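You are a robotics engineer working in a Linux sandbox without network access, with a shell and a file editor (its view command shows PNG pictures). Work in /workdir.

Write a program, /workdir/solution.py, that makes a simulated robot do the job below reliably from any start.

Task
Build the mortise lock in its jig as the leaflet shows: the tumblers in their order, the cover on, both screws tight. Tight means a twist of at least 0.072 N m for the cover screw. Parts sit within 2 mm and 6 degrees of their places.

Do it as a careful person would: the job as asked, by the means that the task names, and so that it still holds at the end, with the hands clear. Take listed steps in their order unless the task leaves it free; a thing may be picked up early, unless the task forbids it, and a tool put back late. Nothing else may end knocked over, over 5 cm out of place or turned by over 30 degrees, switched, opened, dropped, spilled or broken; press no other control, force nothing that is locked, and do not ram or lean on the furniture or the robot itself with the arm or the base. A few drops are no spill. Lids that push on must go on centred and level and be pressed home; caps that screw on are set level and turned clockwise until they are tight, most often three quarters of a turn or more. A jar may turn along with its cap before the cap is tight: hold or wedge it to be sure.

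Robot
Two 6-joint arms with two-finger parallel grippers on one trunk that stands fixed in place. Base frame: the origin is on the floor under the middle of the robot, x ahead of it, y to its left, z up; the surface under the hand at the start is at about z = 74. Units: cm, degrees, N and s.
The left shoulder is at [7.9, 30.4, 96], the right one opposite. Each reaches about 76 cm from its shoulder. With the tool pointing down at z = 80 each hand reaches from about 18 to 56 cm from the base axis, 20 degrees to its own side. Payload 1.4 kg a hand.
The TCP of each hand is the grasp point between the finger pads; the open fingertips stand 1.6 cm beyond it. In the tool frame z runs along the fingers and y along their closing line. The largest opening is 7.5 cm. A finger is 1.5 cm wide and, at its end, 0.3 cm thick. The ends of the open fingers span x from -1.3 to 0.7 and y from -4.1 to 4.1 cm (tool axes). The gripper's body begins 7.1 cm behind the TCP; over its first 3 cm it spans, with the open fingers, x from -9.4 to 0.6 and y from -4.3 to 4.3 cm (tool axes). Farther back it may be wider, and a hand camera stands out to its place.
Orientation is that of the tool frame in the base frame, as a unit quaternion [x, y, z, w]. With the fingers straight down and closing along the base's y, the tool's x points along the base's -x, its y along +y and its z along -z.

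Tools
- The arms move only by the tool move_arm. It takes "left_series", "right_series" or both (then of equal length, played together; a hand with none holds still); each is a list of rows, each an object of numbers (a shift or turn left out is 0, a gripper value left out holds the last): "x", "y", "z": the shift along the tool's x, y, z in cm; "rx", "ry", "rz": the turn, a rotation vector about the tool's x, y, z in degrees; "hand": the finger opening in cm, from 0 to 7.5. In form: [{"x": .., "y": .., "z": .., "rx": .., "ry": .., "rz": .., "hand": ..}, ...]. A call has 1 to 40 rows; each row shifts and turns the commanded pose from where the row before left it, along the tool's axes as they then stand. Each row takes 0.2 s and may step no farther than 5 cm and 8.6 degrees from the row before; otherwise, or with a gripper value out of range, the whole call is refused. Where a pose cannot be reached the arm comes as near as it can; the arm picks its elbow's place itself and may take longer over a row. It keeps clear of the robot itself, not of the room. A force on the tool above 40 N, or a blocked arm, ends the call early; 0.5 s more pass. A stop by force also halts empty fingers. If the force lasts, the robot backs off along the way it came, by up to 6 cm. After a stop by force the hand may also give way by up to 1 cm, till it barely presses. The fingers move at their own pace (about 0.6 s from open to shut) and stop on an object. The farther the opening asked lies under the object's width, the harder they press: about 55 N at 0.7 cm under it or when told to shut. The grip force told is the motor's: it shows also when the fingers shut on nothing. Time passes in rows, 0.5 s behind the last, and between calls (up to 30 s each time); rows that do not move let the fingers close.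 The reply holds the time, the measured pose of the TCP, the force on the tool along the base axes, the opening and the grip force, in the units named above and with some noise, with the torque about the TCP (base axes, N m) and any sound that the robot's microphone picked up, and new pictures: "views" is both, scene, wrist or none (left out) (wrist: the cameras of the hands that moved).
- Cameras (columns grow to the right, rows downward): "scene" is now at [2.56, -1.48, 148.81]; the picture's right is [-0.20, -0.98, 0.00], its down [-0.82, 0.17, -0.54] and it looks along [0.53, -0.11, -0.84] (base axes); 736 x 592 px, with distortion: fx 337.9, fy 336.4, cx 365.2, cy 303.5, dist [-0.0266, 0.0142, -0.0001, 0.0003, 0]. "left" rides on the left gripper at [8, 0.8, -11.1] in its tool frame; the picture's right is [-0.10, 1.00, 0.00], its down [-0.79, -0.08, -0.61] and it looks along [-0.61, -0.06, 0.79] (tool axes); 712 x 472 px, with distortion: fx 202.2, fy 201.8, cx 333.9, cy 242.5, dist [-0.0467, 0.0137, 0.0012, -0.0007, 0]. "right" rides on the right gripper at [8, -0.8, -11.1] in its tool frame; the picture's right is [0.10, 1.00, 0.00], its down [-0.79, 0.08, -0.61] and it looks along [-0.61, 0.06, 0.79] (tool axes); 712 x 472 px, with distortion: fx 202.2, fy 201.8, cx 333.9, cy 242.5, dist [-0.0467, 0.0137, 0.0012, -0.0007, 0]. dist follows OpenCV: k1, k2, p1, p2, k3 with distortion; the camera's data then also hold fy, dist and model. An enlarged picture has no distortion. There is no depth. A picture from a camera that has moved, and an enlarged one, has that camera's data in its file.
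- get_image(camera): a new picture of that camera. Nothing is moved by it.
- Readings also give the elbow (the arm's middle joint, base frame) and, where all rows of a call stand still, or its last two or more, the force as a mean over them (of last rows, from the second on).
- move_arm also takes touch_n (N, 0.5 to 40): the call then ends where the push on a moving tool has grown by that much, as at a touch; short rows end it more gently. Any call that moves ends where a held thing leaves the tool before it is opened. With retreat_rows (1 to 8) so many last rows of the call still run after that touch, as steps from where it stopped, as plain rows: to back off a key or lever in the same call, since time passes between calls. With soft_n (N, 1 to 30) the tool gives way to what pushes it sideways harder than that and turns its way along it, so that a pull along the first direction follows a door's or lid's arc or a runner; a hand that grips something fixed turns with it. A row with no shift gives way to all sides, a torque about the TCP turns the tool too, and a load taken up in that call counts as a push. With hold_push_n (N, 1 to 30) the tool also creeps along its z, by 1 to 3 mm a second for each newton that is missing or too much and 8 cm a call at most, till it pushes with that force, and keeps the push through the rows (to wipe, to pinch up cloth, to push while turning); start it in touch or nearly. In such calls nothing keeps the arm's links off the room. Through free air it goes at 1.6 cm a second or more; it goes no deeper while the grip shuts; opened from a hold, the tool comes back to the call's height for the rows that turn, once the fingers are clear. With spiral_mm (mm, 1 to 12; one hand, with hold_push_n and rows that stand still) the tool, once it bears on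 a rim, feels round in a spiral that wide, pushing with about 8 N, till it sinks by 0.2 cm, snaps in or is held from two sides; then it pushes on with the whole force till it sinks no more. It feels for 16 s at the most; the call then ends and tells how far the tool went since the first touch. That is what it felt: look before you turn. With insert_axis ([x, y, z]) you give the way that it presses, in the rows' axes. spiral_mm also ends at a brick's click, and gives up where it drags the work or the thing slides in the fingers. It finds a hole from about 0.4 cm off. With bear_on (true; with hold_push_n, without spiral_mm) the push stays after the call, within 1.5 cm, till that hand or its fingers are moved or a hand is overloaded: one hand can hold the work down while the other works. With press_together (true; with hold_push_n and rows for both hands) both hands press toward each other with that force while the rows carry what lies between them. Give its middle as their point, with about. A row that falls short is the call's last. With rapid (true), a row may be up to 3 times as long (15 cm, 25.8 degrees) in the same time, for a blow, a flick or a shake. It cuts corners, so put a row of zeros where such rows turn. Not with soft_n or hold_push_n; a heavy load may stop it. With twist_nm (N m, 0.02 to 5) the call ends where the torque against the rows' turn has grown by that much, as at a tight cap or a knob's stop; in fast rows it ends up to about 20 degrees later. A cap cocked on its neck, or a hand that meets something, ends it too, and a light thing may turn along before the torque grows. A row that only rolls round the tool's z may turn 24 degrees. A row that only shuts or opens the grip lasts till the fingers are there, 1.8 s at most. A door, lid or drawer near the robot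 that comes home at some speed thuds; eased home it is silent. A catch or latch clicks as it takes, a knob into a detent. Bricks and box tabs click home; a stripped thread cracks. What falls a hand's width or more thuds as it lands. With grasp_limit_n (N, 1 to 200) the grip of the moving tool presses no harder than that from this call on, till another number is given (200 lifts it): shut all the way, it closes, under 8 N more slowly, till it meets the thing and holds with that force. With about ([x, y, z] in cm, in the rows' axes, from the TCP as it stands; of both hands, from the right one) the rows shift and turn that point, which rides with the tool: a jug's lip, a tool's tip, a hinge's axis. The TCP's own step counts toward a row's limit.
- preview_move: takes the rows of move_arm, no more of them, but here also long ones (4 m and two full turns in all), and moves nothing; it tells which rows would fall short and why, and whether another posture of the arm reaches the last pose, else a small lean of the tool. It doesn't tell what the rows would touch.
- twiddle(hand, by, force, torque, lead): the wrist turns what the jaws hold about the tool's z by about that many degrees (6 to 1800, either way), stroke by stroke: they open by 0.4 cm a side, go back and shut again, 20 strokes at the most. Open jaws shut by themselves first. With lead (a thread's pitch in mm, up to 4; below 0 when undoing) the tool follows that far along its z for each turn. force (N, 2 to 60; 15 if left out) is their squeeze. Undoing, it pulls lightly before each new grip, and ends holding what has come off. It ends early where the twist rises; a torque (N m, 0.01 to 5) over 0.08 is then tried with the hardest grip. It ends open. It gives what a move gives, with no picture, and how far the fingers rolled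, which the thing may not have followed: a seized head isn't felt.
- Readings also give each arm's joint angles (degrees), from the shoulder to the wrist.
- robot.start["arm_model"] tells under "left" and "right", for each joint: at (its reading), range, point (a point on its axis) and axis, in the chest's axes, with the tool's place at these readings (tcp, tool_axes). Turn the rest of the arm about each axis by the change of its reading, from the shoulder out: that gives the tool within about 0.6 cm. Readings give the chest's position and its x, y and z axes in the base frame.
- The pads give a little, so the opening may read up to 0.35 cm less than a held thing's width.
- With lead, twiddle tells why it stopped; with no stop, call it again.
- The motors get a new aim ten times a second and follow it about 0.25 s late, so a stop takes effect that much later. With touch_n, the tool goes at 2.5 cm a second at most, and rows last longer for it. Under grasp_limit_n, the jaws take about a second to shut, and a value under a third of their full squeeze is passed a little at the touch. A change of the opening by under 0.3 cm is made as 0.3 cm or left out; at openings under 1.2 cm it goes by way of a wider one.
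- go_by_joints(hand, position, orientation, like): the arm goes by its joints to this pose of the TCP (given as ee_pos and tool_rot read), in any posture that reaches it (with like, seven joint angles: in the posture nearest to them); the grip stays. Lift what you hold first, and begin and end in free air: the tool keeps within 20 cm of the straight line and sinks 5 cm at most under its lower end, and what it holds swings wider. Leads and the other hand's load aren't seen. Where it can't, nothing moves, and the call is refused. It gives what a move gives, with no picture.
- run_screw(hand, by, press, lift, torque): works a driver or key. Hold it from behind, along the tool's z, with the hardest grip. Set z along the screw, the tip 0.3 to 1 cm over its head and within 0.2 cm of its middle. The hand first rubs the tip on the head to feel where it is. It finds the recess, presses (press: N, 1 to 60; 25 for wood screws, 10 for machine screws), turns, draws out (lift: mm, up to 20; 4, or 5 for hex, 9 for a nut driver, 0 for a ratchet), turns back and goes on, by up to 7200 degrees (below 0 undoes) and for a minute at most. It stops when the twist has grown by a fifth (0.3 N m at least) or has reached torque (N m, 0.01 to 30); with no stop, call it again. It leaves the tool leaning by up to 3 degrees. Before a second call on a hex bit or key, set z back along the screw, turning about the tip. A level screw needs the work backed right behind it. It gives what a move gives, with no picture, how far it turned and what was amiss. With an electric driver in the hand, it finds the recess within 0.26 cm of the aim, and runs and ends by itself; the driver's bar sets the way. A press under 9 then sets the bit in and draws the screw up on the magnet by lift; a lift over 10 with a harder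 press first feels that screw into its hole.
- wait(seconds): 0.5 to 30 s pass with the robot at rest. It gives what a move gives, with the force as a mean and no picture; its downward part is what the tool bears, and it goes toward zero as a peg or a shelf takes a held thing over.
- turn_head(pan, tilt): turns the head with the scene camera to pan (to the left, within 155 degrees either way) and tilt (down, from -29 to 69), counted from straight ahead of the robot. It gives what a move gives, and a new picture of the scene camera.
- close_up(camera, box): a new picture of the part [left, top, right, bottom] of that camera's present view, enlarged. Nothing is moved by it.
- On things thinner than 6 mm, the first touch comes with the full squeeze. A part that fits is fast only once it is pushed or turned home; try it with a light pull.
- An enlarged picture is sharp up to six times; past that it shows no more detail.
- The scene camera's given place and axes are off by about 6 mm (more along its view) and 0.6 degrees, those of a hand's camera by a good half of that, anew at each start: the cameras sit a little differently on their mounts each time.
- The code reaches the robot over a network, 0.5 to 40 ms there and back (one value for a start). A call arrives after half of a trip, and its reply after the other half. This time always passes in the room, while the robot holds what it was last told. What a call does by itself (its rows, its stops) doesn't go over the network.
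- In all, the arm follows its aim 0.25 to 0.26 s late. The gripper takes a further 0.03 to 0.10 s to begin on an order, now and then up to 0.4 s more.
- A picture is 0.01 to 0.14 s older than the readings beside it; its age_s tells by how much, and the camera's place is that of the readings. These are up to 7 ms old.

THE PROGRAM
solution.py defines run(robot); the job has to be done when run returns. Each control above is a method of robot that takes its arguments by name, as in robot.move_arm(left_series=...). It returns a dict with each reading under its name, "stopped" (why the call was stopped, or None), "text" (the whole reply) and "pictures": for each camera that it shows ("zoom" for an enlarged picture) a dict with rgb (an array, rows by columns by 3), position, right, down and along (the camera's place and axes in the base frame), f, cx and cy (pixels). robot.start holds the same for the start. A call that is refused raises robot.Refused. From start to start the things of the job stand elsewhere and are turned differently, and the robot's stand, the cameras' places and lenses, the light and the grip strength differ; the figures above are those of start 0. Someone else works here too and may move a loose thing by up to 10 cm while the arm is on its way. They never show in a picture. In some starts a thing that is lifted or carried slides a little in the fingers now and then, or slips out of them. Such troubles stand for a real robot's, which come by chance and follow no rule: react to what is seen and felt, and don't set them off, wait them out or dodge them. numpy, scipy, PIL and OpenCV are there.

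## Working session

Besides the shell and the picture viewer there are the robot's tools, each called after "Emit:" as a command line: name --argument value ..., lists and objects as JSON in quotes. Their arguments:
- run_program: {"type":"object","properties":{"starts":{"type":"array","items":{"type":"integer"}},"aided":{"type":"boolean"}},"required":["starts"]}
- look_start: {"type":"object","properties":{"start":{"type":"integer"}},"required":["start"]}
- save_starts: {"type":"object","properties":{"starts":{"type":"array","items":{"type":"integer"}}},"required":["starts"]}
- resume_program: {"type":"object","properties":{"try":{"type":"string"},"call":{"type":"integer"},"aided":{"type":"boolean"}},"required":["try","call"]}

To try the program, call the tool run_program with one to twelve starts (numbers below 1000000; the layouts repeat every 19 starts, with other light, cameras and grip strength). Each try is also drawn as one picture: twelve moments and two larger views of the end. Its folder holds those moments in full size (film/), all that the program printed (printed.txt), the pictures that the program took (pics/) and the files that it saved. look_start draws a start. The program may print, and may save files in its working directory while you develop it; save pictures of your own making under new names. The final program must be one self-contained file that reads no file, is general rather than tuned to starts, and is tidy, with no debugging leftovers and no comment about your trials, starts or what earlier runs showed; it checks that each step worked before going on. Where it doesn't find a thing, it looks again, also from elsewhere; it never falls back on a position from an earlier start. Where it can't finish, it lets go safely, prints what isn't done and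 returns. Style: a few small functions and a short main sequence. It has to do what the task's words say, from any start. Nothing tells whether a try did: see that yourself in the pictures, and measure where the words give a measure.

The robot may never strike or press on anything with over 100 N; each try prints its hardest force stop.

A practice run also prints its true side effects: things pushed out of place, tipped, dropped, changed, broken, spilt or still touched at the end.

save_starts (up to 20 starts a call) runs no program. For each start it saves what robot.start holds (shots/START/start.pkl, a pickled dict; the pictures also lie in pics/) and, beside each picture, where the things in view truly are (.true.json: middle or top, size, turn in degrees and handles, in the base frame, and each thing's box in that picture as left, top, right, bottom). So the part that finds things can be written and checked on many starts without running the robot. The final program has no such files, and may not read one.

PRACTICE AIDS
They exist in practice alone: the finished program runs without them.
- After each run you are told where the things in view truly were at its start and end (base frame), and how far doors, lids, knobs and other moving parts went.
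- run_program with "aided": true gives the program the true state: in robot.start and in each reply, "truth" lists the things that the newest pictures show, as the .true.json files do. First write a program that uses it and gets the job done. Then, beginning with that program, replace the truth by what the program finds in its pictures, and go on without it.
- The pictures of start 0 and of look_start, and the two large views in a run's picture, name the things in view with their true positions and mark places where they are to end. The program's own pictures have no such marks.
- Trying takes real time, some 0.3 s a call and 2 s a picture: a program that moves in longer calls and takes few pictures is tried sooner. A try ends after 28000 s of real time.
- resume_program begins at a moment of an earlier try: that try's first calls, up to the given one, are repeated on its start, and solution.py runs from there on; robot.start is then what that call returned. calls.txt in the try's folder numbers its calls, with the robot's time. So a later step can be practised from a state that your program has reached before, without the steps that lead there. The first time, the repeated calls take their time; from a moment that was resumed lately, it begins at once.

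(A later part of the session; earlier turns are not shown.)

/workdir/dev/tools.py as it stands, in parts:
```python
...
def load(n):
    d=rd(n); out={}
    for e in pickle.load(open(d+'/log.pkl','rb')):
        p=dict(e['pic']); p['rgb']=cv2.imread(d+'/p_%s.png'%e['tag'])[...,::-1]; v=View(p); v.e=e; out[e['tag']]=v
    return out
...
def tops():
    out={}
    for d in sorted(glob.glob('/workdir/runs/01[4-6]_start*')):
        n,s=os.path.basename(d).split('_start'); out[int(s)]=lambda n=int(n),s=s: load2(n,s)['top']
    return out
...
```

```bash
cd /workdir/dev; cat v_arm.py v_scene.py v_kit.py x_log.py
```

```text
# ---------------------------------------------------------------- the arms

PLAY = np.array([0.25, 0.9, 0.2, 0.1, 0.1, 0.1])  # how far friction makes each joint trail its command
TAKE_UP = np.array([1, 10, 3, 1, 1, 1])  # how much of that builds up for each degree that it turns
TUCKED = np.array([0, 0, 95, 80, 90, 0])
# What an arm's readings miss: joint offsets, give per N m, the gripper's seat, the shoulder's place.
USUAL_ERRORS = np.r_[np.zeros(6), 0, 0.08, 0.03, 0.45, 0.2, 0, np.zeros(9)]
ERROR_SPREAD = np.r_[np.full(6, 2.0), 0.01, 0.04, 0.05, 0.3, 0.3, 0.01, np.full(3, 0.1), np.full(3, 0.3), 2, 2, 0.2]


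class Arm:
    """One arm with its camera. Poses are true ones, as far as the arm's errors are known."""

    def __init__(self, robot, side):
        self.robot, self.side, self.lens = robot, side, robot.start['pictures'][side]
        self.chain = Chain(robot.start['arm_model'][side], np.array(robot.start['chest position']))
        self.read(robot.start)
        self.command, self.errors, self.fixes = self.q, USUAL_ERRORS, []
        self.eye = inv(self.chain.pose(self.q)) @ camera_pose(self.lens)
        self.parked = TUCKED + np.eye(6)[0] * np.sign(self.chain.points[0, 1]) * 80
        self.limbs = [Shape(np.vstack([box(-4, 4, -4, 4, -4, 4) + p for p in self.chain.points[k:k + 2]])) for k in (1, 2)]
        self.load = []  # the shape in the fingers, with its pose in the tool frame

    def read(self, reply):
        T = shift(*reply[self.side + '_ee_pos'])
        T[:3, :3] = Rotation.from_quat(reply[self.side + '_tool_rot']).as_matrix()
        coarse = self.chain.angles(reply[self.side + '_joint angles'])
        fine = self.chain.solve(T, coarse)
        self.q = fine if np.isfinite(fine).all() else coarse
        self.width, self.reply = reply[self.side + '_gripper_width'], reply

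    def bend(self, q, errors):
        return errors[:6] + errors[6:12] * self.chain.torques(q)

    def tool(self, q=None, errors=None):
        q, errors = self.q if q is None else q, self.errors if errors is None else errors
        return shift(*errors[18:]) @ self.chain.pose(q + self.bend(q, errors)) @ as_pose(errors[12:18])

    def joints_for(self, T, near=None):
        q = self.chain.solve(shift(*-self.errors[18:]) @ T @ inv(as_pose(self.errors[12:18])), near)
        return q - self.bend(q - self.bend(q, self.errors), self.errors)

    def learn(self, seen):
        """Take in that the tool is now seen at this pose, and explain all such sightings by the arm's errors."""
        self.fixes.append((self.q, inv(seen)))
        q, undo = map(np.array, zip(*self.fixes))

        def misfit(x):
            miss = as_six(undo @ self.tool(q, USUAL_ERRORS + x * ERROR_SPREAD)) / np.repeat([0.08, 0.2], 3)
            return np.r_[(miss / (1 + miss ** 2 / 9) ** 0.25).ravel(), x]
        self.errors = USUAL_ERRORS + least_squares(misfit, (self.errors - USUAL_ERRORS) / ERROR_SPREAD, ftol=1e-4).x * ERROR_SPREAD

    def hand(self, T=None):
        """The gripper's shapes, placed."""
        T = self.tool() if T is None else T
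        return [(FINGERS[0], T @ shift(y=self.width / 2)), (FINGERS[1], T @ shift(y=-self.width / 2)), (PALM, T)]

    def body(self, q=None):
        """All of the arm's shapes and its load, placed."""
        q = self.q if q is None else q
        T, links = self.tool(q), shift(*self.errors[18:]) @ self.chain.links(q + self.bend(q, self.errors))
        return [*self.hand(T), (CAMERA, T), *zip(self.limbs, links[1:]), *[(shape, T @ held) for shape, held in self.load]]

    def balls(self, q):
        """The arm and its load as balls, for each of a stack of joint angles."""
        riding = np.vstack([gripper_balls(self.width), *[np.pad(apply(held, shape.corners), ((0, 0), (0, 1))) for shape, held in self.load]])
        p = self.chain.joints(q + self.bend(q, self.errors))[2] + self.errors[18:]
        limbs = np.concatenate([np.linspace(p[..., k, :], p[..., k + 1, :], 6, axis=-2)[..., 1:, :] for k in (1, 2)], -2)
        return np.concatenate([carry(self.tool(q), riding), np.insert(limbs, 3, 4.5, -1)], -2)

    def follow(self, path, hand=None, touching=False, **options):
        """Lead the joints through path, a row for each entry, commanding them ahead by their play."""
        lead, last, rows = np.clip(self.command - self.q, -PLAY, PLAY), self.q, []
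        for q in path:
            lead, last = np.clip(lead + TAKE_UP * (q - last), -PLAY, PLAY), q
            rows += self.rows(self.command, q + lead)
            self.command = q + lead
        if hand is not None:
            rows[0]['hand'] = float(hand)
        for i in range(0, len(rows), 40):
            self.read(self.robot.move_arm(**{self.side + '_series': rows[i:i + 40]}, **options))
            if self.reply['stopped']:
                self.command = self.q
                return False
        if not touching:
            self.command = self.q + lead
        return True

    def rows(self, a, b):
        step = as_six(inv(self.chain.pose(a)) @ self.chain.pose(b))
        if norm(step[:3]) > 4.8 or norm(step[3:]) > 8.3 or np.abs(b - a).max() > 10:
            return self.rows(a, (a + b) / 2) + self.rows((a + b) / 2, b)
        return [dict(zip(('x', 'y', 'z', 'rx', 'ry', 'rz'), map(float, step)))]

    def glide(self, *stops, pace=3.5, **options):
        """Go through joint angles in turn, easing out of the start and into the end; pace is in cm a row."""
        stops = np.array([self.q, *stops])
        fine = np.vstack([np.linspace(a, b, 12, endpoint=False) for a, b in zip(stops, stops[1:])] + [stops[-1]])
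        T = self.chain.pose(fine)
        steps = as_six(inv(T[:-1]) @ T[1:])
        way = np.r_[0, np.cumsum(np.maximum(np.linalg.norm(steps[:, :3], axis=1), np.linalg.norm(steps[:, 3:], axis=1) / 1.8))]
        t = np.linspace(0, 1, int(1.25 * way[-1] / pace) + 3)[1:]
        t = way[-1] * (t + t * t * (3 - 2 * t)) / 2
        return self.follow(np.stack([np.interp(t, way, joint) for joint in fine.T], 1), **options)

    def move(self, T, pace=1.0, **options):
        """A short, nearly straight move of the tool."""
        q = self.joints_for(T, self.q)
        if not np.isfinite(q).all():
            raise Setback('the %s arm cannot reach there' % self.side)
        return self.glide(q, pace=pace, **options)

    def settle(self, T, sideways=0.06, upright=0.12, tries=7):
        """Move till the fingertips are this near to where the pose has them; the joints stick, so it takes a few goes."""
        for _ in range(tries):
            miss = (T @ PINCH - self.tool() @ PINCH)[:3, 3]
            if norm(miss[:2]) < sideways and abs(miss[2]) < upright and norm(rotvec(inv(T) @ self.tool())) < 0.8:
                break
            self.move(T)

    def grip(self, width, force=200):
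        self.read(self.robot.move_arm(**{self.side + '_series': [{'hand': float(width)}]}, grasp_limit_n=force))

    def look(self, point, radius):
        """An enlarged picture of what lies within radius of a point."""
        camera = self.tool() @ self.eye
        return View(close_up(self.robot, self.side, self.lens, apply(inv(camera), point), radius), camera)


class Setback(Exception):
    """A step did not come off."""


def gripper_balls(width):
    return BALLS[:, :4] + np.multiply.outer(width, np.outer(BALLS[:, 4], [0, 1, 0, 0]))


def close_up(robot, name, lens, point, radius):
    """A camera's picture of the surroundings of a point given in its own frame."""
    flat, size = point[:2] / max(point[2], 1), np.array(lens['rgb'].shape[1::-1])
    flat = flat * np.polyval([lens['dist'][1], lens['dist'][0], 1], min(flat @ flat, 3))
    half = size / 2 / np.clip(size[1] / 2 * point[2] / radius / lens['f'], 1.1, 6)
    middle = np.clip(flat * lens['f'] + [lens['cx'], lens['cy']], half, size - half)
    return robot.close_up(camera=name, box=[int(v) for v in np.r_[middle - half, middle + half]])['pictures']['zoom']


# ---------------------------------------------------------------- finding things

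BENCH = 14, 92, -80, 66  # the stretch of x and y that the head searches


def overhead(views, x0, x1, y0, y1, scale=14):
    """Views from one spot, redrawn as one picture that looks straight down on a stretch of the table."""
    eye = views[0].pose[:3, 3]
    size = int((y1 - y0) * scale), int((x1 - x0) * scale)
    rgb, f, centre = np.zeros((*size[::-1], 3), np.uint8), scale * (eye[2] - TABLE), scale * np.array([y1 - eye[1], x1 - eye[0]])
    pose = shift(*eye) @ turn(z=90) @ DOWN
    for view in views:
        H = lens_matrix(view.f, view.centre) @ (inv(view.pose) @ pose)[:3, :3] @ inv(lens_matrix(f, centre))
        layer = cv2.warpPerspective(cv2.cvtColor(view.rgb, cv2.COLOR_RGB2RGBA), H, size, flags=cv2.INTER_LINEAR | cv2.WARP_INVERSE_MAP)
        inside, layer = layer[..., 3] == 255, layer[..., :3]
        shared = inside & rgb.any(2)
        rgb[inside] = (layer[inside] * (rgb[shared].sum() + 1.0) / (layer[shared].sum() + 1.0)).clip(0, 255)
    return View(dict(rgb=rgb, f=f, cx=centre[0], cy=centre[1]), pose)


def lens_matrix(f, centre):
    return np.array([[f, 0, centre[0]], [0, f, centre[1]], [0, 0, 1]])


def survey(robot, mount=np.eye(4)):
    """The whole bench as the head sees it, put together from eight enlarged pictures."""
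    lens = robot.turn_head(pan=-7, tilt=60)['pictures']['scene']
    size = np.array(lens['rgb'].shape[1::-1])
    tile = (size / 3.85).astype(int)
    top = int(lens['cy'] - 0.38 * lens['f'])
    pictures = [robot.close_up(camera='scene', box=[x, y, x + int(tile[0]), y + int(tile[1])])['pictures']['zoom']
                for y in (top, top + int(tile[1]) - 8) for x in map(int, np.linspace(0, size[0] - tile[0], 4)[[1, 2, 0, 3]])]
    return overhead([View(p, camera_pose(p) @ mount) for p in pictures], *BENCH), lens


def paint(view, shape, T, origin=(0, 0), size=None):
    """A patch of the view in which each piece of a placed shape bears its number from 1, its holes 255."""
    labels = np.zeros(tuple(view.size if size is None else size)[::-1], np.uint8)
    for k, clouds in enumerate(shape.clouds):
        for hole, cloud in enumerate(clouds):
            outline = cv2.convexHull(np.round((view.pixels(apply(T, cloud)) - origin) * 8).clip(-1e6, 1e6).astype(np.int32))
            cv2.fillConvexPoly(labels, outline, 255 if hole else k + 1, shift=3)
    return labels


def stencil(view, shape, T, shrink):
    """Where each of a placed shape's colours should show, and the ground around it, as weights over a patch."""
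    pixels, rim = view.pixels(apply(T, shape.corners)), int(0.3 * view.scale(T[:3, 3])) + 1
    origin = (pixels.min(0).clip(-view.size) - rim) // shrink * shrink
    size = ((pixels.max(0).clip(0, 2 * view.size) + rim - origin) // shrink + 1).clip(1).astype(int)
    labels = paint(view, shape, T, origin, size * shrink)
    areas = {name: np.isin(labels, [k + 1 for k, c in enumerate(shape.colours) if c == name]) for name in set(shape.colours)}
    total = sum(np.sqrt(area.sum()) for area in areas.values())
    weights = {name: area / (np.sqrt(area.sum()) * total + 1e-6) for name, area in areas.items()}
    ring = (cv2.dilate(labels, np.ones((2 * rim + 1,) * 2)) > 0) & (labels == 0)
    weights['ground'] = 0.7 * ring / (ring.sum() + 1)
    return origin // shrink, {name: shrunk(w, shrink) * shrink ** 2 for name, w in weights.items()}


def shrunk(image, shrink):
    return cv2.resize(image.astype(np.float32), None, fx=1 / shrink, fy=1 / shrink, interpolation=cv2.INTER_AREA)


def colour_match(view, masks, shape, T, reach=0.0, shrink=1):
    """The best level shift, within reach cm, of a placed shape over the (shrunk) masks of a view, and its score."""
    origin, weights = stencil(view, shape, T, shrink)
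    r, total = int(reach * view.scale(T[:3, 3]) / shrink), -0.7
    for name, w in weights.items():
        patch = cv2.warpAffine(masks[name], np.c_[np.eye(2), r - origin], np.add(w.shape[::-1], 2 * r), flags=cv2.INTER_NEAREST)
        total = total + cv2.matchTemplate(patch, w, cv2.TM_CCORR)
    _, score, _, at = cv2.minMaxLoc(total)
    middle = apply(T, shape.middle)
    return score, shift(*view.on_level(view.pixels(middle) + (np.array(at) - r) * shrink, middle[2]) - middle) @ T


def turned(attitude=np.eye(4), most=180):
    return [turn(z=yaw) @ attitude for yaw in range(-most, most, 12)]


def lying(shape, attitude, x, y, level):
    """The pose of a shape that rests on a level in that attitude, with its middle at x, y."""
    points = apply(attitude, np.vstack([shape.corners, shape.middle]))
    return shift(x - points[-1, 0], y - points[-1, 1], level - points[:-1, 2].min()) @ attitude


def scan(top, masks, shape, attitudes, level, count=6):
    """The likeliest poses of a shape in an overhead view, by its colours alone."""
    shrink = int(np.clip(shape.radius / 1.2, 2, 7))
    masks = {name: shrunk(masks[name], shrink) for name in {*shape.colours, 'ground'}}
    clues = cv2.blur(masks[shape.colours[0]], (4, 4)) > 0.6
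    spots = top.on_level(np.argwhere(clues)[:, ::-1] * shrink, level + shape.middle[2])[:, :2]
    cell = (top.pose[2, 3] - TABLE) / 3
    cells, found = np.round(spots / cell), []
    for key in np.unique(cells, axis=0):
        low, high = (f(spots[(cells == key).all(1)], 0) for f in (np.min, np.max))
        reach = (high - low).max() / 2 + shape.radius * 0.7
        found += [colour_match(top, masks, shape, lying(shape, attitude, *(low + high) / 2, level), reach, shrink)
                  for attitude in attitudes]
    best = []
    for _, T in sorted(found, key=lambda f: -f[0]):
        if len(best) < count and not any(alike(shape, T, U, 1.5, 30) for U in best):
            best.append(T)
    return [max((colour_match(top, masks, shape, around(shape, T, turn(z=a)), 0.2 + shape.radius / 5, shrink) for a in range(-6, 7, 3)),
                key=lambda f: f[0]) for T in best]


def around(shape, T, rotation):
    """A placed shape's pose after a turn about its middle."""
    middle = apply(T, shape.middle)
    return shift(*middle) @ rotation @ shift(*-middle) @ T


def alike(shape, T, U, distance, angle):
    return norm(apply(T, shape.middle) - apply(U, shape.middle)) < distance and norm(rotvec(inv(T) @ U)) < angle


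def on_table(top):
    """The colour masks of an overhead view, without what lies beyond the mat."""
    mat = cv2.morphologyEx(top.colours['mat'].astype(np.uint8), cv2.MORPH_OPEN, np.ones((9, 9)))
    outline = cv2.convexHull(max(cv2.findContours(mat, cv2.RETR_EXTERNAL, cv2.CHAIN_APPROX_SIMPLE)[0], key=cv2.contourArea))
    inside = cv2.erode(cv2.fillConvexPoly(np.zeros_like(mat), outline, 1), np.ones((9, 9))) > 0
    return {name: mask & inside for name, mask in top.colours.items()}


def without(top, masks, shape, T, rim=2):
    """The masks less what a placed shape accounts for."""
    covered = cv2.dilate(paint(top, shape, T), np.ones((2 * rim + 1,) * 2)) > 0
    return {name: mask | covered if name == 'ground' else mask & ~covered for name, mask in masks.items()}


def detect(top, masks, shape, attitudes, level, slack):
    """Poses of a shape in an overhead view, best first, each with a score up to 2 from its colours and edges."""
    found = []
    for score, T in scan(top, masks, shape, attitudes, level):
        if score > 0.1:
            M, quality, _ = fit([top], [(shape, T)], shift(*apply(T, shape.middle)), slack, 2 + shape.radius / 2)
            found.append((score + quality, M @ T, score, quality))
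    return sorted(found, key=lambda f: -f[0])


def white_rests(top, masks):
    """The white rails, rings and blocks that parts are stored on, as placed shapes."""
    white = cv2.morphologyEx(masks['white'].astype(np.uint8), cv2.MORPH_OPEN, np.ones((3, 3)))
    outlines = [cv2.boxPoints(cv2.minAreaRect(c)) for c in cv2.findContours(white, cv2.RETR_EXTERNAL, cv2.CHAIN_APPROX_SIMPLE)[0]
                if cv2.contourArea(c) > 150]
    return [(Shape(plate(top.on_level(o, BOARD + 0.7)[:, :2], BOARD, BOARD + 1.1)), np.eye(4)) for o in outlines]


# ---------------------------------------------------------------- the parts

ALONG, ACROSS, ANY = (0, 180), (90, 270), range(0, 360, 15)  # headings of the hand on a part


class Part:
    """A part of the lock.

    seat is its pose in the lock, and entry how far above that it first meets what guides it in. A grip is
    (x, y, height of the fingertips, headings of the hand, width), in the part's frame; the better ones come first.
    """

    def __init__(self, name, shape, seat, entry, grips, attitude=np.eye(4), raised=0.0, same=(np.eye(4),), opening=1.0):
        self.name, self.shape, self.seat, self.entry, self.grips = name, shape, seat, entry, grips
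        self.attitude, self.raised, self.same, self.opening = attitude, raised, same, opening
        self.pose, self.done = None, False

    @cached_property
    def grasps(self):
        """Tool poses on the part at which the fingers keep clear of the rest of it, their widths, and their ranks."""
        G, widths, ranks = map(np.array, zip(*[
            (tool_pose((x, y, tip + 0.3 * np.cos(tilt) + 0.56 * abs(np.sin(tilt))), heading, np.degrees(tilt)) @ inv(PINCH), width, rank)
            for rank, (x, y, tip, headings, width) in enumerate(self.grips)
            for heading, tilt in product(headings, np.radians(range(-60, 61, 6)))]))
        free = clearance([(self.shape, np.eye(4))], carry(G, gripper_balls(widths + 0.4)), 0.3) > 0.1
        return G[free], widths[free], ranks[free]

    @property
    def middle(self):
        return apply(self.pose, self.shape.middle)


def kit():
    """The parts in the leaflet's order."""
    def hub(width, *tips):
        return [(0, 0, tip, ANY, width) for tip in tips]
    return [
        Part('switch', SWITCH, shift(-1.2, -7.4), 0.4, [(0, 0, 0.6, ALONG, 1.0), (0, 0, 0.6, ACROSS, 2.0)]),
        Part('motor', MOTOR, shift(-2.7, 2.2), 0.4, [(0.1, 0, 0.55, ALONG, 1.8), (0, 0, 0.55, ACROSS, 2.8)]),
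        Part('latch', LATCH, shift(-3.1, 5.8), 1.83, [(x, 0, 0.12, ALONG, 0.69) for x in (1.1, 1.6, 2.1)]),
        Part('spring', SPRING, shift(3.17, 5.8), 1.5, [(0, 0, 0.36, ALONG, 1.2)], same=(np.eye(4), turn(z=180)), opening=0.4),
        Part('follower', FOLLOWER, shift(1, 1.6, -0.35) @ turn(z=2), 0.6, hub(2.27, 1.0, 1.2)),
        Part('cam', CAM, shift(-2.4, -1), 1.6, hub(1.6, 0.7, 0.85)),
        Part('rocker', ROCKER, shift(3.4, -1.2), 1.6, hub(1.49, 0.7, 0.85)),
        Part('deadbolt', DEADBOLT, shift(-3.04, -4.6), 2.25, [(-0.6, 0, 0.8, ALONG, 3.4), (-0.35, 0, 0.8, ALONG, 3.4), (-1.7, 0, 0.55, ACROSS, 3.4)]),
        *[Part(name + ' tumbler', tumbler(neck, colour), shift(2.2, -4.6, z), 2.25 - z, [(-3, 0, -0.2, ALONG, 2.2)], raised=0.8)
          for name, colour, neck, z in (('brass', 'gold', 0.35, 0.3), ('black', 'black', 0, 0.6), ('steel', 'steel', -0.35, 0.9))],
        Part('cover', COVER, shift(z=1.6), 0.65, [(1, 1.6, 0.4, ANY, 2.68)], raised=1.2),
        *[Part(name + ' screw', SCREW, shift(x, y, 1.4), 0.4, [(0, 0, 0.9, ALONG, 0.92)], turn(y=80), same=turned())
          for name, (x, y) in zip(('left', 'right'), SCREW_HOLES)]]


import pickle,time
np.set_printoptions(suppress=True,linewidth=200,precision=2)
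LOG=[]
def keep(v,tag,**k):
    LOG.append(dict(tag=tag,f=v.f,centre=v.centre,pose=v.pose,**k))
    cv2.imwrite('p_%s.png'%tag,v.rgb[...,::-1]); pickle.dump(LOG,open('log.pkl','wb'))
    return v
def state(*arms): return {a.side:dict(q=a.q,tool=a.tool(),width=a.width,errors=a.errors,eye=a.eye) for a in arms}
```

```bash
cd /workdir/dev; cat tools.py; cat x16.py; cat x17.py; cat alld.py mk.py; cat t_det.py
```

```text
import pickle,json,glob,os,sys,time
from v_geom import *
from sheet import sheet
np.set_printoptions(suppress=True,linewidth=200,precision=3)
def rd(n): return glob.glob('/workdir/runs/%03d_*'%n)[0]
def load(n):
    d=rd(n); out={}
    for e in pickle.load(open(d+'/log.pkl','rb')):
        p=dict(e['pic']); p['rgb']=cv2.imread(d+'/p_%s.png'%e['tag'])[...,::-1]; v=View(p); v.e=e; out[e['tag']]=v
    return out
def loadpic(f):
    p=json.load(open(f+'.json')); p['rgb']=cv2.imread(f+'.png')[...,::-1]; return View(p)
def rectify(v,T,z,x0,x1,y0,y1,s,grid=1):
    xs=np.arange(x1,x0,-1/s);ys=np.arange(y1,y0,-1/s)
    P=np.stack(np.broadcast_arrays(xs[:,None],ys[None],z),-1)
    im=cv2.remap(v.rgb,v.pixels(apply(T,P)).astype(np.float32),None,cv2.INTER_CUBIC)[...,::-1].copy()
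    o=im.copy()
    for x in np.arange(np.ceil(x0/grid)*grid,x1,grid):
        r=int(round((x1-x)*s));cv2.line(o,(0,r),(im.shape[1],r),(0,255,255),1);cv2.putText(im,'%g'%round(x,2),(0,r-2),0,.4,(0,0,255),1)
    for y in np.arange(np.ceil(y0/grid)*grid,y1,grid):
        c=int(round((y1-y)*s));cv2.line(o,(c,0),(c,im.shape[0]),(0,255,255),1);cv2.putText(im,'%g'%round(y,2),(c+2,10),0,.4,(0,0,255),1)
    return cv2.addWeighted(im,.75,o,.25,0)
def overlay(v,items,up=1,crop=None,sp=3):
    im=v.rgb[...,::-1].copy()
    if up!=1: im=cv2.resize(im,None,fx=up,fy=up,interpolation=cv2.INTER_CUBIC)
    allp=[]
    for k,(S,T) in enumerate(items):
        eye=apply(inv(T),v.pose[:3,3]); P,_=S.edges(eye,sp/up/v.scale(apply(T,S.middle))); px=v.pixels(apply(T,P)); px=px[v.holds(px,0)]; allp.append(px)
        q=np.round((px+.5)*up-.5).astype(int); im[q[:,1],q[:,0]]=[(0,0,255),(0,255,255),(255,0,255),(0,255,0)][k%4]
    if crop is not None and len(allp[0]):
        a=(np.maximum(allp[0].min(0)-crop,0)*up).astype(int);b=((allp[0].max(0)+crop)*up).astype(int); im=im[a[1]:b[1],a[0]:b[0]]
    return im

def match_edges(view, pixels, normals, spread):
    """Offset of the likeliest picture edge from each model edge point, and a weight for it."""
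    reach = int(2.5 * spread + 2)
    step = view.steps(pixels, normals, reach)
    left, mid, right = step[:, :-2], step[:, 1:-1], step[:, 2:]
    peak = (mid >= left) & (mid > right)
    offset = np.arange(1 - reach, reach) + (0.5 * (right - left) / np.maximum(2 * mid - left - right, 1e-6)).clip(-1, 1)
    score = peak * mid ** 2 / (mid ** 2 + 25) * mid ** 0.25 / 2 * np.exp(-0.5 * (offset / spread) ** 2)
    best = score.argmax(1)
    rows = np.arange(len(best))
    return offset[rows, best], score[rows, best]


def load2(n,start=None):
    d=glob.glob('/workdir/runs/%03d_start%s'%(n,'*' if start is None else start))[0]; out={}
    for e in pickle.load(open(d+'/log.pkl','rb')):
        v=View(dict(rgb=cv2.imread(d+'/p_%s.png'%e['tag'])[...,::-1],f=e['f'],cx=e['centre'][0],cy=e['centre'][1]),e['pose']); v.e=e; out[e['tag']]=v
    return out

def tops():
    out={}
    for d in sorted(glob.glob('/workdir/runs/01[4-6]_start*')):
        n,s=os.path.basename(d).split('_start'); out[int(s)]=lambda n=int(n),s=s: load2(n,s)['top']
    return out
def truth(s):
    out={}
    for f in glob.glob('/workdir/shots/%d/**/*.true.json'%(s%19),recursive=True):
        for t in json.load(open(f))['things']:
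            k=t['name']
            if k in out and np.linalg.norm(np.subtract(out[k]['centre'],t['centre']))>1: k+='2'
            out[k]=t
    return out

def send(a,cmds):
    rows=[]
    for c in cmds:
        rows+=a.rows(a.command,c); a.command=c
    a.read(a.robot.move_arm(**{a.side+'_series':rows}))
def run(robot):
    a=Arm(robot,'right'); rng=np.random.default_rng(1); ch=a.chain
    T0=tool_pose([50,-5,81],10,20); q0=ch.solve(T0)
    a.glide(q0); rec=[]
    # ramps of single joints, 0.1 deg a call
    for j in (0,1,2):
        base=a.command.copy(); out=[]
        for d in [*np.arange(0,1.6,.15),*np.arange(1.5,-1.6,-.15)] if j else [*np.arange(0,.8,.08),*np.arange(.8,-.8,-.08)]:
            c=base.copy(); c[j]+=d; send(a,[c]); out.append((d,a.q[j]-base[j]))
        print('ramp',j,' '.join('%.2f:%.2f'%o for o in out)); send(a,[base])
    def err(T): return as_six(inv(shift(*T[:3,3]))@ch.pose(a.q)@inv(T)@shift(*T[:3,3]))
    # B: same approach each time
    lead=np.array([.3,.8,.7,.5,.3,.3]); 
    down=ch.solve(shift(z=-1)@T0,q0)-q0; way=np.where(np.abs(down)>.15,np.sign(down),1); print(down,way); off=lead*way
    for k in range(8):
        T=shift(*rng.uniform(-.2,.2,3))@T0; q=ch.solve(T,q0); es=[]
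        for i in range(3):
            back=q-0.6*down-way*(PLAY+.12)
            send(a,[back,back,(q-0.6*down)*.5+q*.5+off,q+off]); es.append(err(T)[:3]*10); off=off+0.7*(q-a.q)
        send(a,[q+off+down*.7,q+off+down*1.4]); T1=ch.pose(q+1.4*down)
        print('B',np.round(es,1).tolist(),'descent',(err(T1)[:3]*10).round(1),off)
    # A: leads learnt for each way
    L={1:PLAY.copy(),-1:-PLAY.copy()}
    for k in range(8):
        T=shift(*rng.uniform(-.2,.2,3))@T0; q=ch.solve(T,q0); es=[]
        for i in range(4):
            e=q-a.q; act=np.abs(e)>[.02,.03,.04,.06,.1,.15]; s=np.sign(e); before=a.q
            c=np.where(act,q+np.where(s>0,L[1],L[-1]),a.q+(L[1]+L[-1])/2)
            send(a,[c]); es.append(err(T)[:3]*10)
            for d in (1,-1): L[d]=np.where(act&(s==d),L[d]+0.7*(q-a.q),L[d])
        print('A',np.round(es,1).tolist(),L[1],L[-1])

def send(a,cmds,**k):
    rows=[]
    for c in cmds:
        rows+=a.rows(a.command,c); a.command=c
    a.read(a.robot.move_arm(**{a.side+'_series':rows},**k))
def run(robot):
    a=Arm(robot,'right'); rng=np.random.default_rng(1); ch=a.chain
    T0=tool_pose([50,-5,81],10,20); q0=ch.solve(T0)
    a.glide(q0); send(a,[a.q.copy()]); print(a.reply['right_ee_pos'],a.reply['right_tool_rot'],a.reply['right_joint angles'])
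    pos=lambda: np.array(a.reply['right_ee_pos'])
    def basis():
        U,ax,p=ch.joints(a.q); return np.radians(np.cross(ax,U[:3,3]-p))
    for j,st in ((0,.06),(3,.12)):
        base=a.command.copy(); out=[]; p0=pos(); d=basis()[j]
        for k in [*range(1,9),*range(7,-9,-1),*range(-7,1)]:
            c=base.copy(); c[j]+=k*st; send(a,[c]); e=pos()-p0; out.append((k*st,e@d/(d@d),10*norm(e-d*(e@d)/(d@d))))
        print('ramp',j,' '.join('%.2f:%.2f(%.1f)'%o for o in out))
    base=a.command.copy(); out=[]
    for k in range(6):
        for s in (1,-1):
            q=a.q.copy(); p0=pos(); B=basis(); c=a.command.copy(); c[1]=base[1]+(1.4 if s>0 else -1.2)
            send(a,[(a.command+c)/2,c]); out.append(np.round(np.linalg.solve(B[[0,1,3]].T,pos()-p0)*np.linalg.norm(B[[0,1,3]],axis=1)*10,1).tolist())
    print('arc',out)
    T=tool_pose([44,-42,78],0,5); a.glide(ch.solve(shift(z=5)@T0)); a.glide(ch.solve(shift(z=8,y=-15)@T),hand=1.5); T=tool_pose([44,-57,77.5],0,5); a.glide(ch.solve(T))
    q=a.q; lead=a.command-a.q; out=[]
    for z in np.arange(.4,4.1,.4):
        send(a,[ch.solve(shift(z=-z)@T,q)+lead]); out.append('%.1f:%.2f,%.0fN'%(z,pos()[2],a.reply['right_ft_force'][2]))
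    print('press',out); a.glide(ch.solve(shift(z=3)@T))
from tools import *
for n in 'v_geom v_case v_parts v_chain v_arm v_scene'.split(): exec(open(n+'.py').read())
import tools; tools.View=View
#!/usr/bin/env python3
import sys
open('/workdir/solution.py','w').write(''.join(open('/workdir/dev/%s.py'%n).read() for n in sys.argv[1:]))
compile(open('/workdir/solution.py').read(),'s','exec')
from alld import *
I=turned();F=turned(most=60)
TOOLS=Shape(*[c if len(c)>1 else c[0] for c in RACK.clouds],DRIVER.clouds[0][0]+[0,0,15.6],colours='gold gold red')
LOCK=Shape(*[c if len(c)>1 else c[0] for c in JIG.clouds[:1]+CASE.clouds+JIG.clouds[1:]],colours=' '.join(JIG.colours[:1]+CASE.colours+JIG.colours[1:]))
things=[('case',LOCK,F,74),('leaflet',LEAFLET_FOOT,F,74),('rack',RACK_BLOCK,F,74),('mortise cover',COVER,I,75.6),('deadbolt',DEADBOLT,I,74.3),('latch bolt',LATCH,I,74.2),
 ('brass tumbler',tumbler(.35,'gold'),I,75.55),('black tumbler',tumbler(0,'black'),I,75.55),('steel tumbler',tumbler(-.35,'steel'),I,75.55),('spindle follower',FOLLOWER,I,74.2),('clutch motor',MOTOR,I,74.2),
 ('bolt switch',SWITCH,I,74.2),('throw cam',CAM,I,74.2),('return rocker',ROCKER,I,74.2),('bolt spring',SPRING,I,74.5),('cover screw',SCREW,turned(turn(y=80)),74.2)]
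for s in map(int,sys.argv[1:]):
    v=tops()[s](); tr=truth(s); masks=on_table(v); items=[]; row=[]; t0=time.time()
    for name,S,att,level in things:
        if name=='cover screw':
            for S2,T2 in white_rests(v,masks): masks=without(v,masks,S2,T2,4); items.append((S2,T2))
        f=detect(v,masks,S,att,level,[1,1,.3,3,3,10])
        if not f or f[0][0]<1.2 and name!='leaflet': row.append('%s NONE'%name); continue
        T=f[0][1]; items.append((S,T))
        if name=='cover screw' and len(f)>1: items.append((S,f[1][1]))
        d=min([norm(apply(T,S.middle)[:2]-tr[k]['centre'][:2]) for k in (name,name+'2') if k in tr] or [-1])
        if d>3.1 or f[0][0]<1.4 and name!='leaflet' or name=='cover screw': row.append('%s %.2f+%.2f d%.1f'%(name.split()[-1][:5] if 'tumb' not in name else name[:5],f[0][2],f[0][3],d)+(''.join(' %.2f:%.0f'%(g[0],min(norm(g[1][:2,3]-tr[k]['centre'][:2]) for k in (name,name+'2') if k in tr)) for g in f[1:4]) if name=='cover screw' else ''))
        for S2,T2 in {'leaflet':[(LEAFLET,T)],'rack':[(RACK,T),(DRIVER,T@shift(z=15.6))]}.get(name,[(S,T)]): masks=without(v,masks,S2,T2,8 if name in('rack','leaflet') else 2)
    print(s,'%.0fs'%(time.time()-t0),' | '.join(row))
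    cv2.imwrite('/tmp/d%d.png'%s,overlay(v,items,sp=1.5)[100:900,100:1950])
```

View /workdir/start0/pics/000_scene.png

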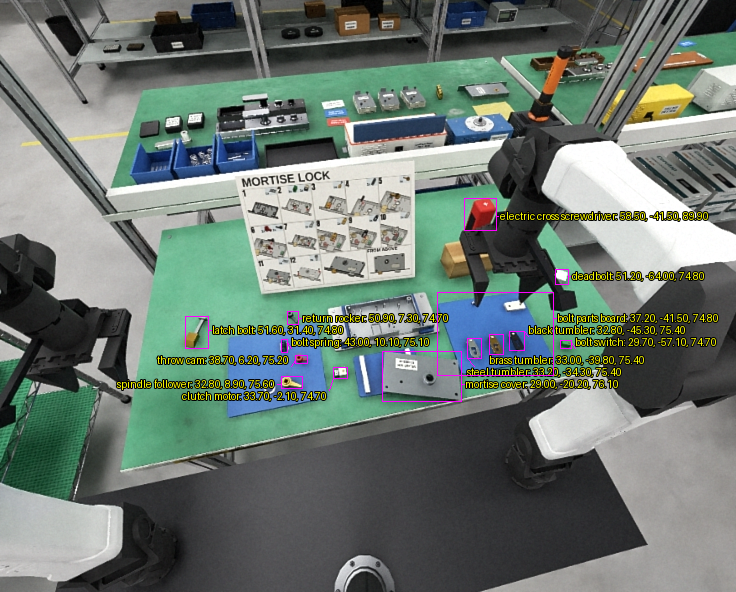

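```bash
cd /workdir/dev; cat > /tmp/s1.py <<'E'
import sys; sys.path.insert(0,'/workdir/dev')
from alld import *
v=tops()[19]()
cv2.imwrite('/tmp/a.png',cv2.resize(v.rgb[100:1000,100:1950,::-1],None,fx=.8,fy=.8,interpolation=cv2.INTER_AREA))
L=load(10); print(list(L))
E
python3 /tmp/s1.py; cat x14.py; ls ../runs
```

```text
['kr0', 'kr1', 'kr2', 'kr3', 'kr4', 'kr5', 'kr6', 'kr7', 'kr8', 'kr9', 'kr10', 'kr11', 'kr12', 'kr13', 'kr14', 'kr15', 'kr16', 'kr17', 'kr18', 'kr19', 'kr20', 'kr21', 'kr22', 'kr23', 'deadbolt0', 'deadbolt2', 'deadbolt3', 'deadbolt4', 'brass_tumbler0', 'brass_tumbler1', 'brass_tumbler2', 'brass_tumbler3', 'brass_tumbler4', 'black_tumbler0', 'black_tumbler1', 'black_tumbler2', 'black_tumbler3', 'black_tumbler4', 'steel_tumbler0', 'steel_tumbler1', 'steel_tumbler2', 'steel_tumbler3', 'steel_tumbler4', 'bolt_switch0', 'bolt_switch1', 'bolt_switch2', 'bolt_switch3', 'bolt_switch4', 'mortise_cover0', 'mortise_cover1', 'mortise_cover2', 'mortise_cover3', 'mortise_cover4', 'cover_screw0', 'cover_screw1', 'cover_screw2', 'cover_screw3', 'cover_screw4', 'kl0', 'kl1', 'kl2', 'kl3', 'kl4', 'kl5', 'kl6', 'kl7', 'kl8', 'kl9', 'kl10', 'kl11', 'kl12', 'kl13', 'kl14', 'kl15', 'kl16', 'kl17', 'kl18', 'kl19', 'kl20', 'kl21', 'kl22', 'kl23', 'latch_bolt0', 'latch_bolt1', 'latch_bolt2', 'latch_bolt3', 'latch_bolt4', 'bolt_spring0', 'bolt_spring1', 'bolt_spring2', 'bolt_spring3', 'bolt_spring4', 'spindle_follower0', 'spindle_follower1', 'spindle_follower2', 'spindle_follower3', 'spindle_follower4', 'spindle_follower5', 'return_rocker0', 'return_rocker1', 'return_rocker2', 'return_rocker3', 'return_rocker4', 'throw_cam0', 'throw_cam1', 'throw_cam2', 'throw_cam3', 'throw_cam4', 'clutch_motor0', 'clutch_motor1', 'clutch_motor2', 'clutch_motor3', 'clutch_motor4', 'clutch_motor5']

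def run(robot):
    L,R=Arm(robot,'left'),Arm(robot,'right')
    L.glide(np.array([80,0,95,80,90,0.]));R.glide(np.array([-80,0,95,80,90,0.]))
    v,lens=survey(robot)
    keep(v,'top');keep(View(lens),'full',dist=lens['dist'])
002_start1
003_start0
004_start0
005_start7
006_start7
007_start10
007_start7
008_start7
009_start7
010_start7
011_start7
012_start7
013_start0
013_start12
013_start3
013_start9
014_start19
014_start20
015_start21
015_start22
015_start23
015_start24
015_start25
015_start26
015_start27
015_start28
015_start29
015_start30
015_start31
015_start32
016_start26
017_start26
```

View /tmp/a.png

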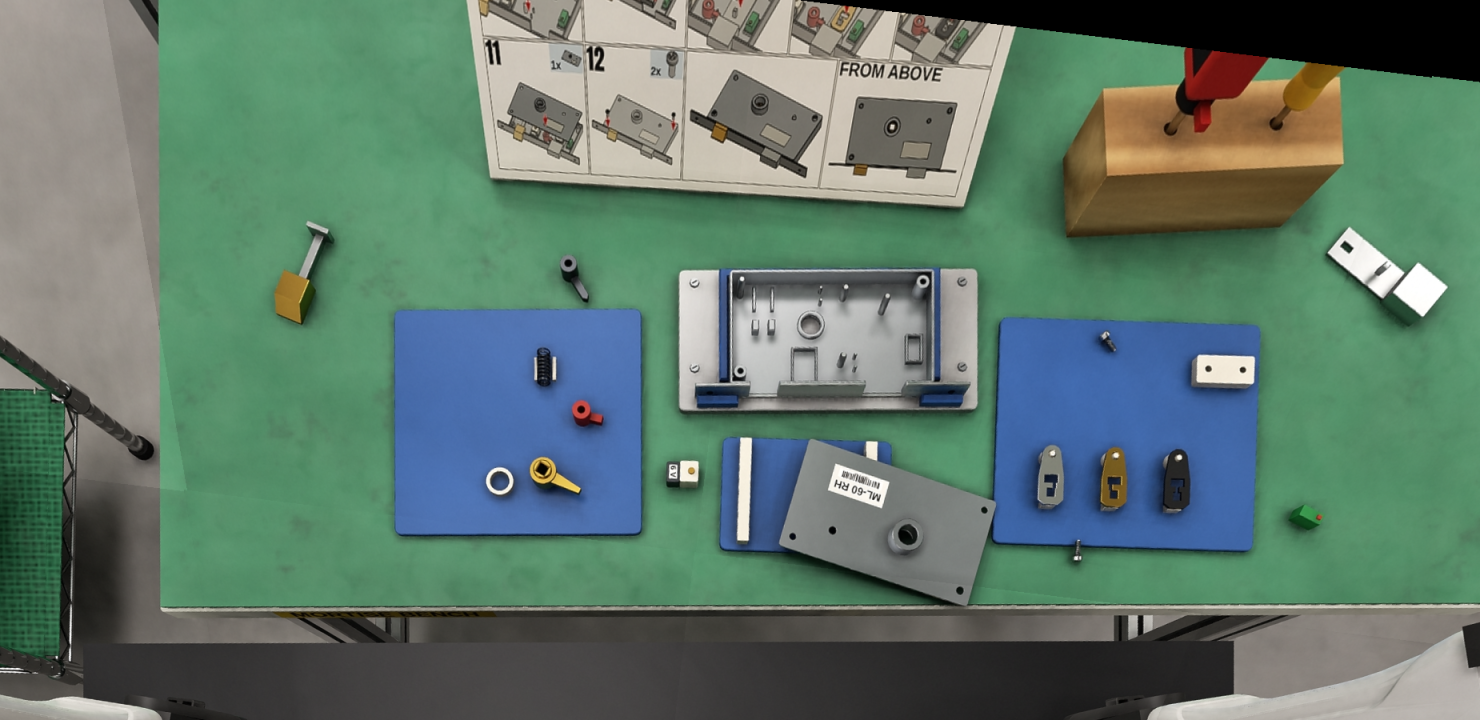

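```bash
cd /workdir/dev; cat x13.py; cat ../runs/013_start0/printed.txt | cut -c1-220 | head -70; cat x11.py | head -60
```

```text
def scene_look(robot, point, radius):
    away = np.array(point) - [0, 0, 149]
    lens = robot.turn_head(pan=float(np.degrees(np.arctan2(away[1], away[0]))),
                           tilt=float(min(68, np.degrees(np.arctan2(-away[2], norm(away[:2]))))))['pictures']['scene']
    return lens
def run(robot):
    L,R=Arm(robot,'left'),Arm(robot,'right')
    L.glide(np.array([80,0,95,80,90,0.]));R.glide(np.array([-80,0,95,80,90,0.]))
    for j,y in enumerate((36,-6,-48)):
        lens=scene_look(robot,[46,y,74],0)
        if j==1:
            keep(View(lens),'full');keep(View(close_up(robot,'scene',lens,apply(inv(camera_pose(lens)),[60,-12,80]),30)),'mid')
        for i,x in enumerate((31,57)):
            keep(View(close_up(robot,'scene',lens,apply(inv(camera_pose(lens)),[x,y,74]),19)),'t%d%d'%(j,i))


def goto(a,T,**k):
    for i in range(2):
        q=a.joints_for(T)
        if not np.isfinite(q).all(): print('unreachable',a.side,T[:3,3]); return False
        a.glide(q,**k)
        e=as_six(inv(T)@a.tool()); print(a.side,i,e,a.reply['stopped'])
    return True
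def run(robot):
    L,R=Arm(robot,'left'),Arm(robot,'right')
    R.errors=np.array([0.617, -1.688, 0.696, -1.122, 1.513, -1.466, 0.0, 0.079, 0.054, 0.335, 0.023, 0.002, -0.005, 0.012, 0.15, 0.479, -0.0, -0.067,0.05,.13,0])
    L.errors=np.array([-1.018, -1.821, 0.345, -1.584, -2.785, -2.645, 0.0, 0.091, 0.009, 0.735, 0.1, 0.01, -0.116, -0.37, 0.312, 0.205, 0.23, 0.091,-.34,0,0])
    L.glide(np.array([80,0,95,80,90,0.]));R.glide(np.array([-80,0,95,80,90,0.]))
    r=robot.turn_head(pan=-5,tilt=58);lens=r['pictures']['scene'];keep(View(lens),'scene')
    print({k:v for k,v in lens.items() if k!='rgb'})
    D=View(lens).on_level([482,174],96.6)-[0,0,6.7];print(D)
    for tag,box in(('sq',[300,250,420,370]),('tall',[300,200,400,400]),('wide',[200,250,500,350])):
        p=robot.close_up(camera='scene',box=box)['pictures']['zoom'];print(tag,p['rgb'].shape,p['f'])
    keep(View(close_up(robot,'scene',lens,apply(inv(camera_pose(lens)),D-[0,0,5]),12)),'sdrv')
    for i,(off,yaw,tilt) in enumerate([((-17,0,-2),0,45),((-13,-13,-2),45,45),((-15,11,-2),-35,45),((-15,0,-8),0,30),((-17,0,7),0,30)]):
        if goto(R,tool_pose(D+off,yaw,tilt)):
            keep(R.look(D-[0,0,4],14),'drv%d'%i,**state(R));keep(R.look(D+[0,0,1],7.5),'drvt%d'%i,**state(R));keep(R.look(D-[0,0,9],5),'drvb%d'%i,**state(R))
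    goto(R,tool_pose([38,-18,90],0,0))
    P=np.array([40,0,80.5])
    goto(R,tool_pose(P,0,0),hand=3)
    for i,w in enumerate((7.5,3,1,0)):
        R.grip(w);print(R.width)
        keep(R.look(apply(R.tool(),[0,0,-.5]),max(2.5,w*.45)),'own%d'%i,**state(R))
    R.grip(3)
    goto(L,tool_pose([36,26,92],-60,20))
    k=0
    for lp,ly,lt in(([40,13,84],-90,25),([40,24,88],-90,40)):
        goto(L,tool_pose(lp,ly,lt))
        for yaw in (0,45,90,125,-40):
            if goto(R,tool_pose(P,yaw,0)):
                if lp[1]<20: keep(L.look(apply(R.tool(),[0,0,0]),3.2),'fin%d'%k,**state(L,R))
                keep(L.look(apply(R.tool(),[0,0,-10]),16),'hand%d'%k,**state(L,R));k+=1
    keep(View(close_up(robot,'scene',lens,apply(inv(camera_pose(lens)),apply(R.tool(),[0,0,-14])),20)),'sarm',**state(L,R))
```

```bash
cd /workdir/dev; cat > /tmp/s1.py <<'E'
import sys; sys.path.insert(0,'/workdir/dev')
from alld import *
L=load(10)
ims=[]
for t in ['bolt_spring1','bolt_spring3','brass_tumbler1','brass_tumbler3','cover_screw1','mortise_cover2']:
    ims.append(L[t].rgb[...,::-1])
h=min(i.shape[0] for i in ims); w=min(i.shape[1] for i in ims); print(h,w)
ims=[i[:h,:w] for i in ims]
cv2.imwrite('/tmp/a.png',cv2.resize(np.vstack([np.hstack(ims[:3]),np.hstack(ims[3:])]),None,fx=.7,fy=.7,interpolation=cv2.INTER_AREA))
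E
python3 /tmp/s1.py
```

```text
475 712
```

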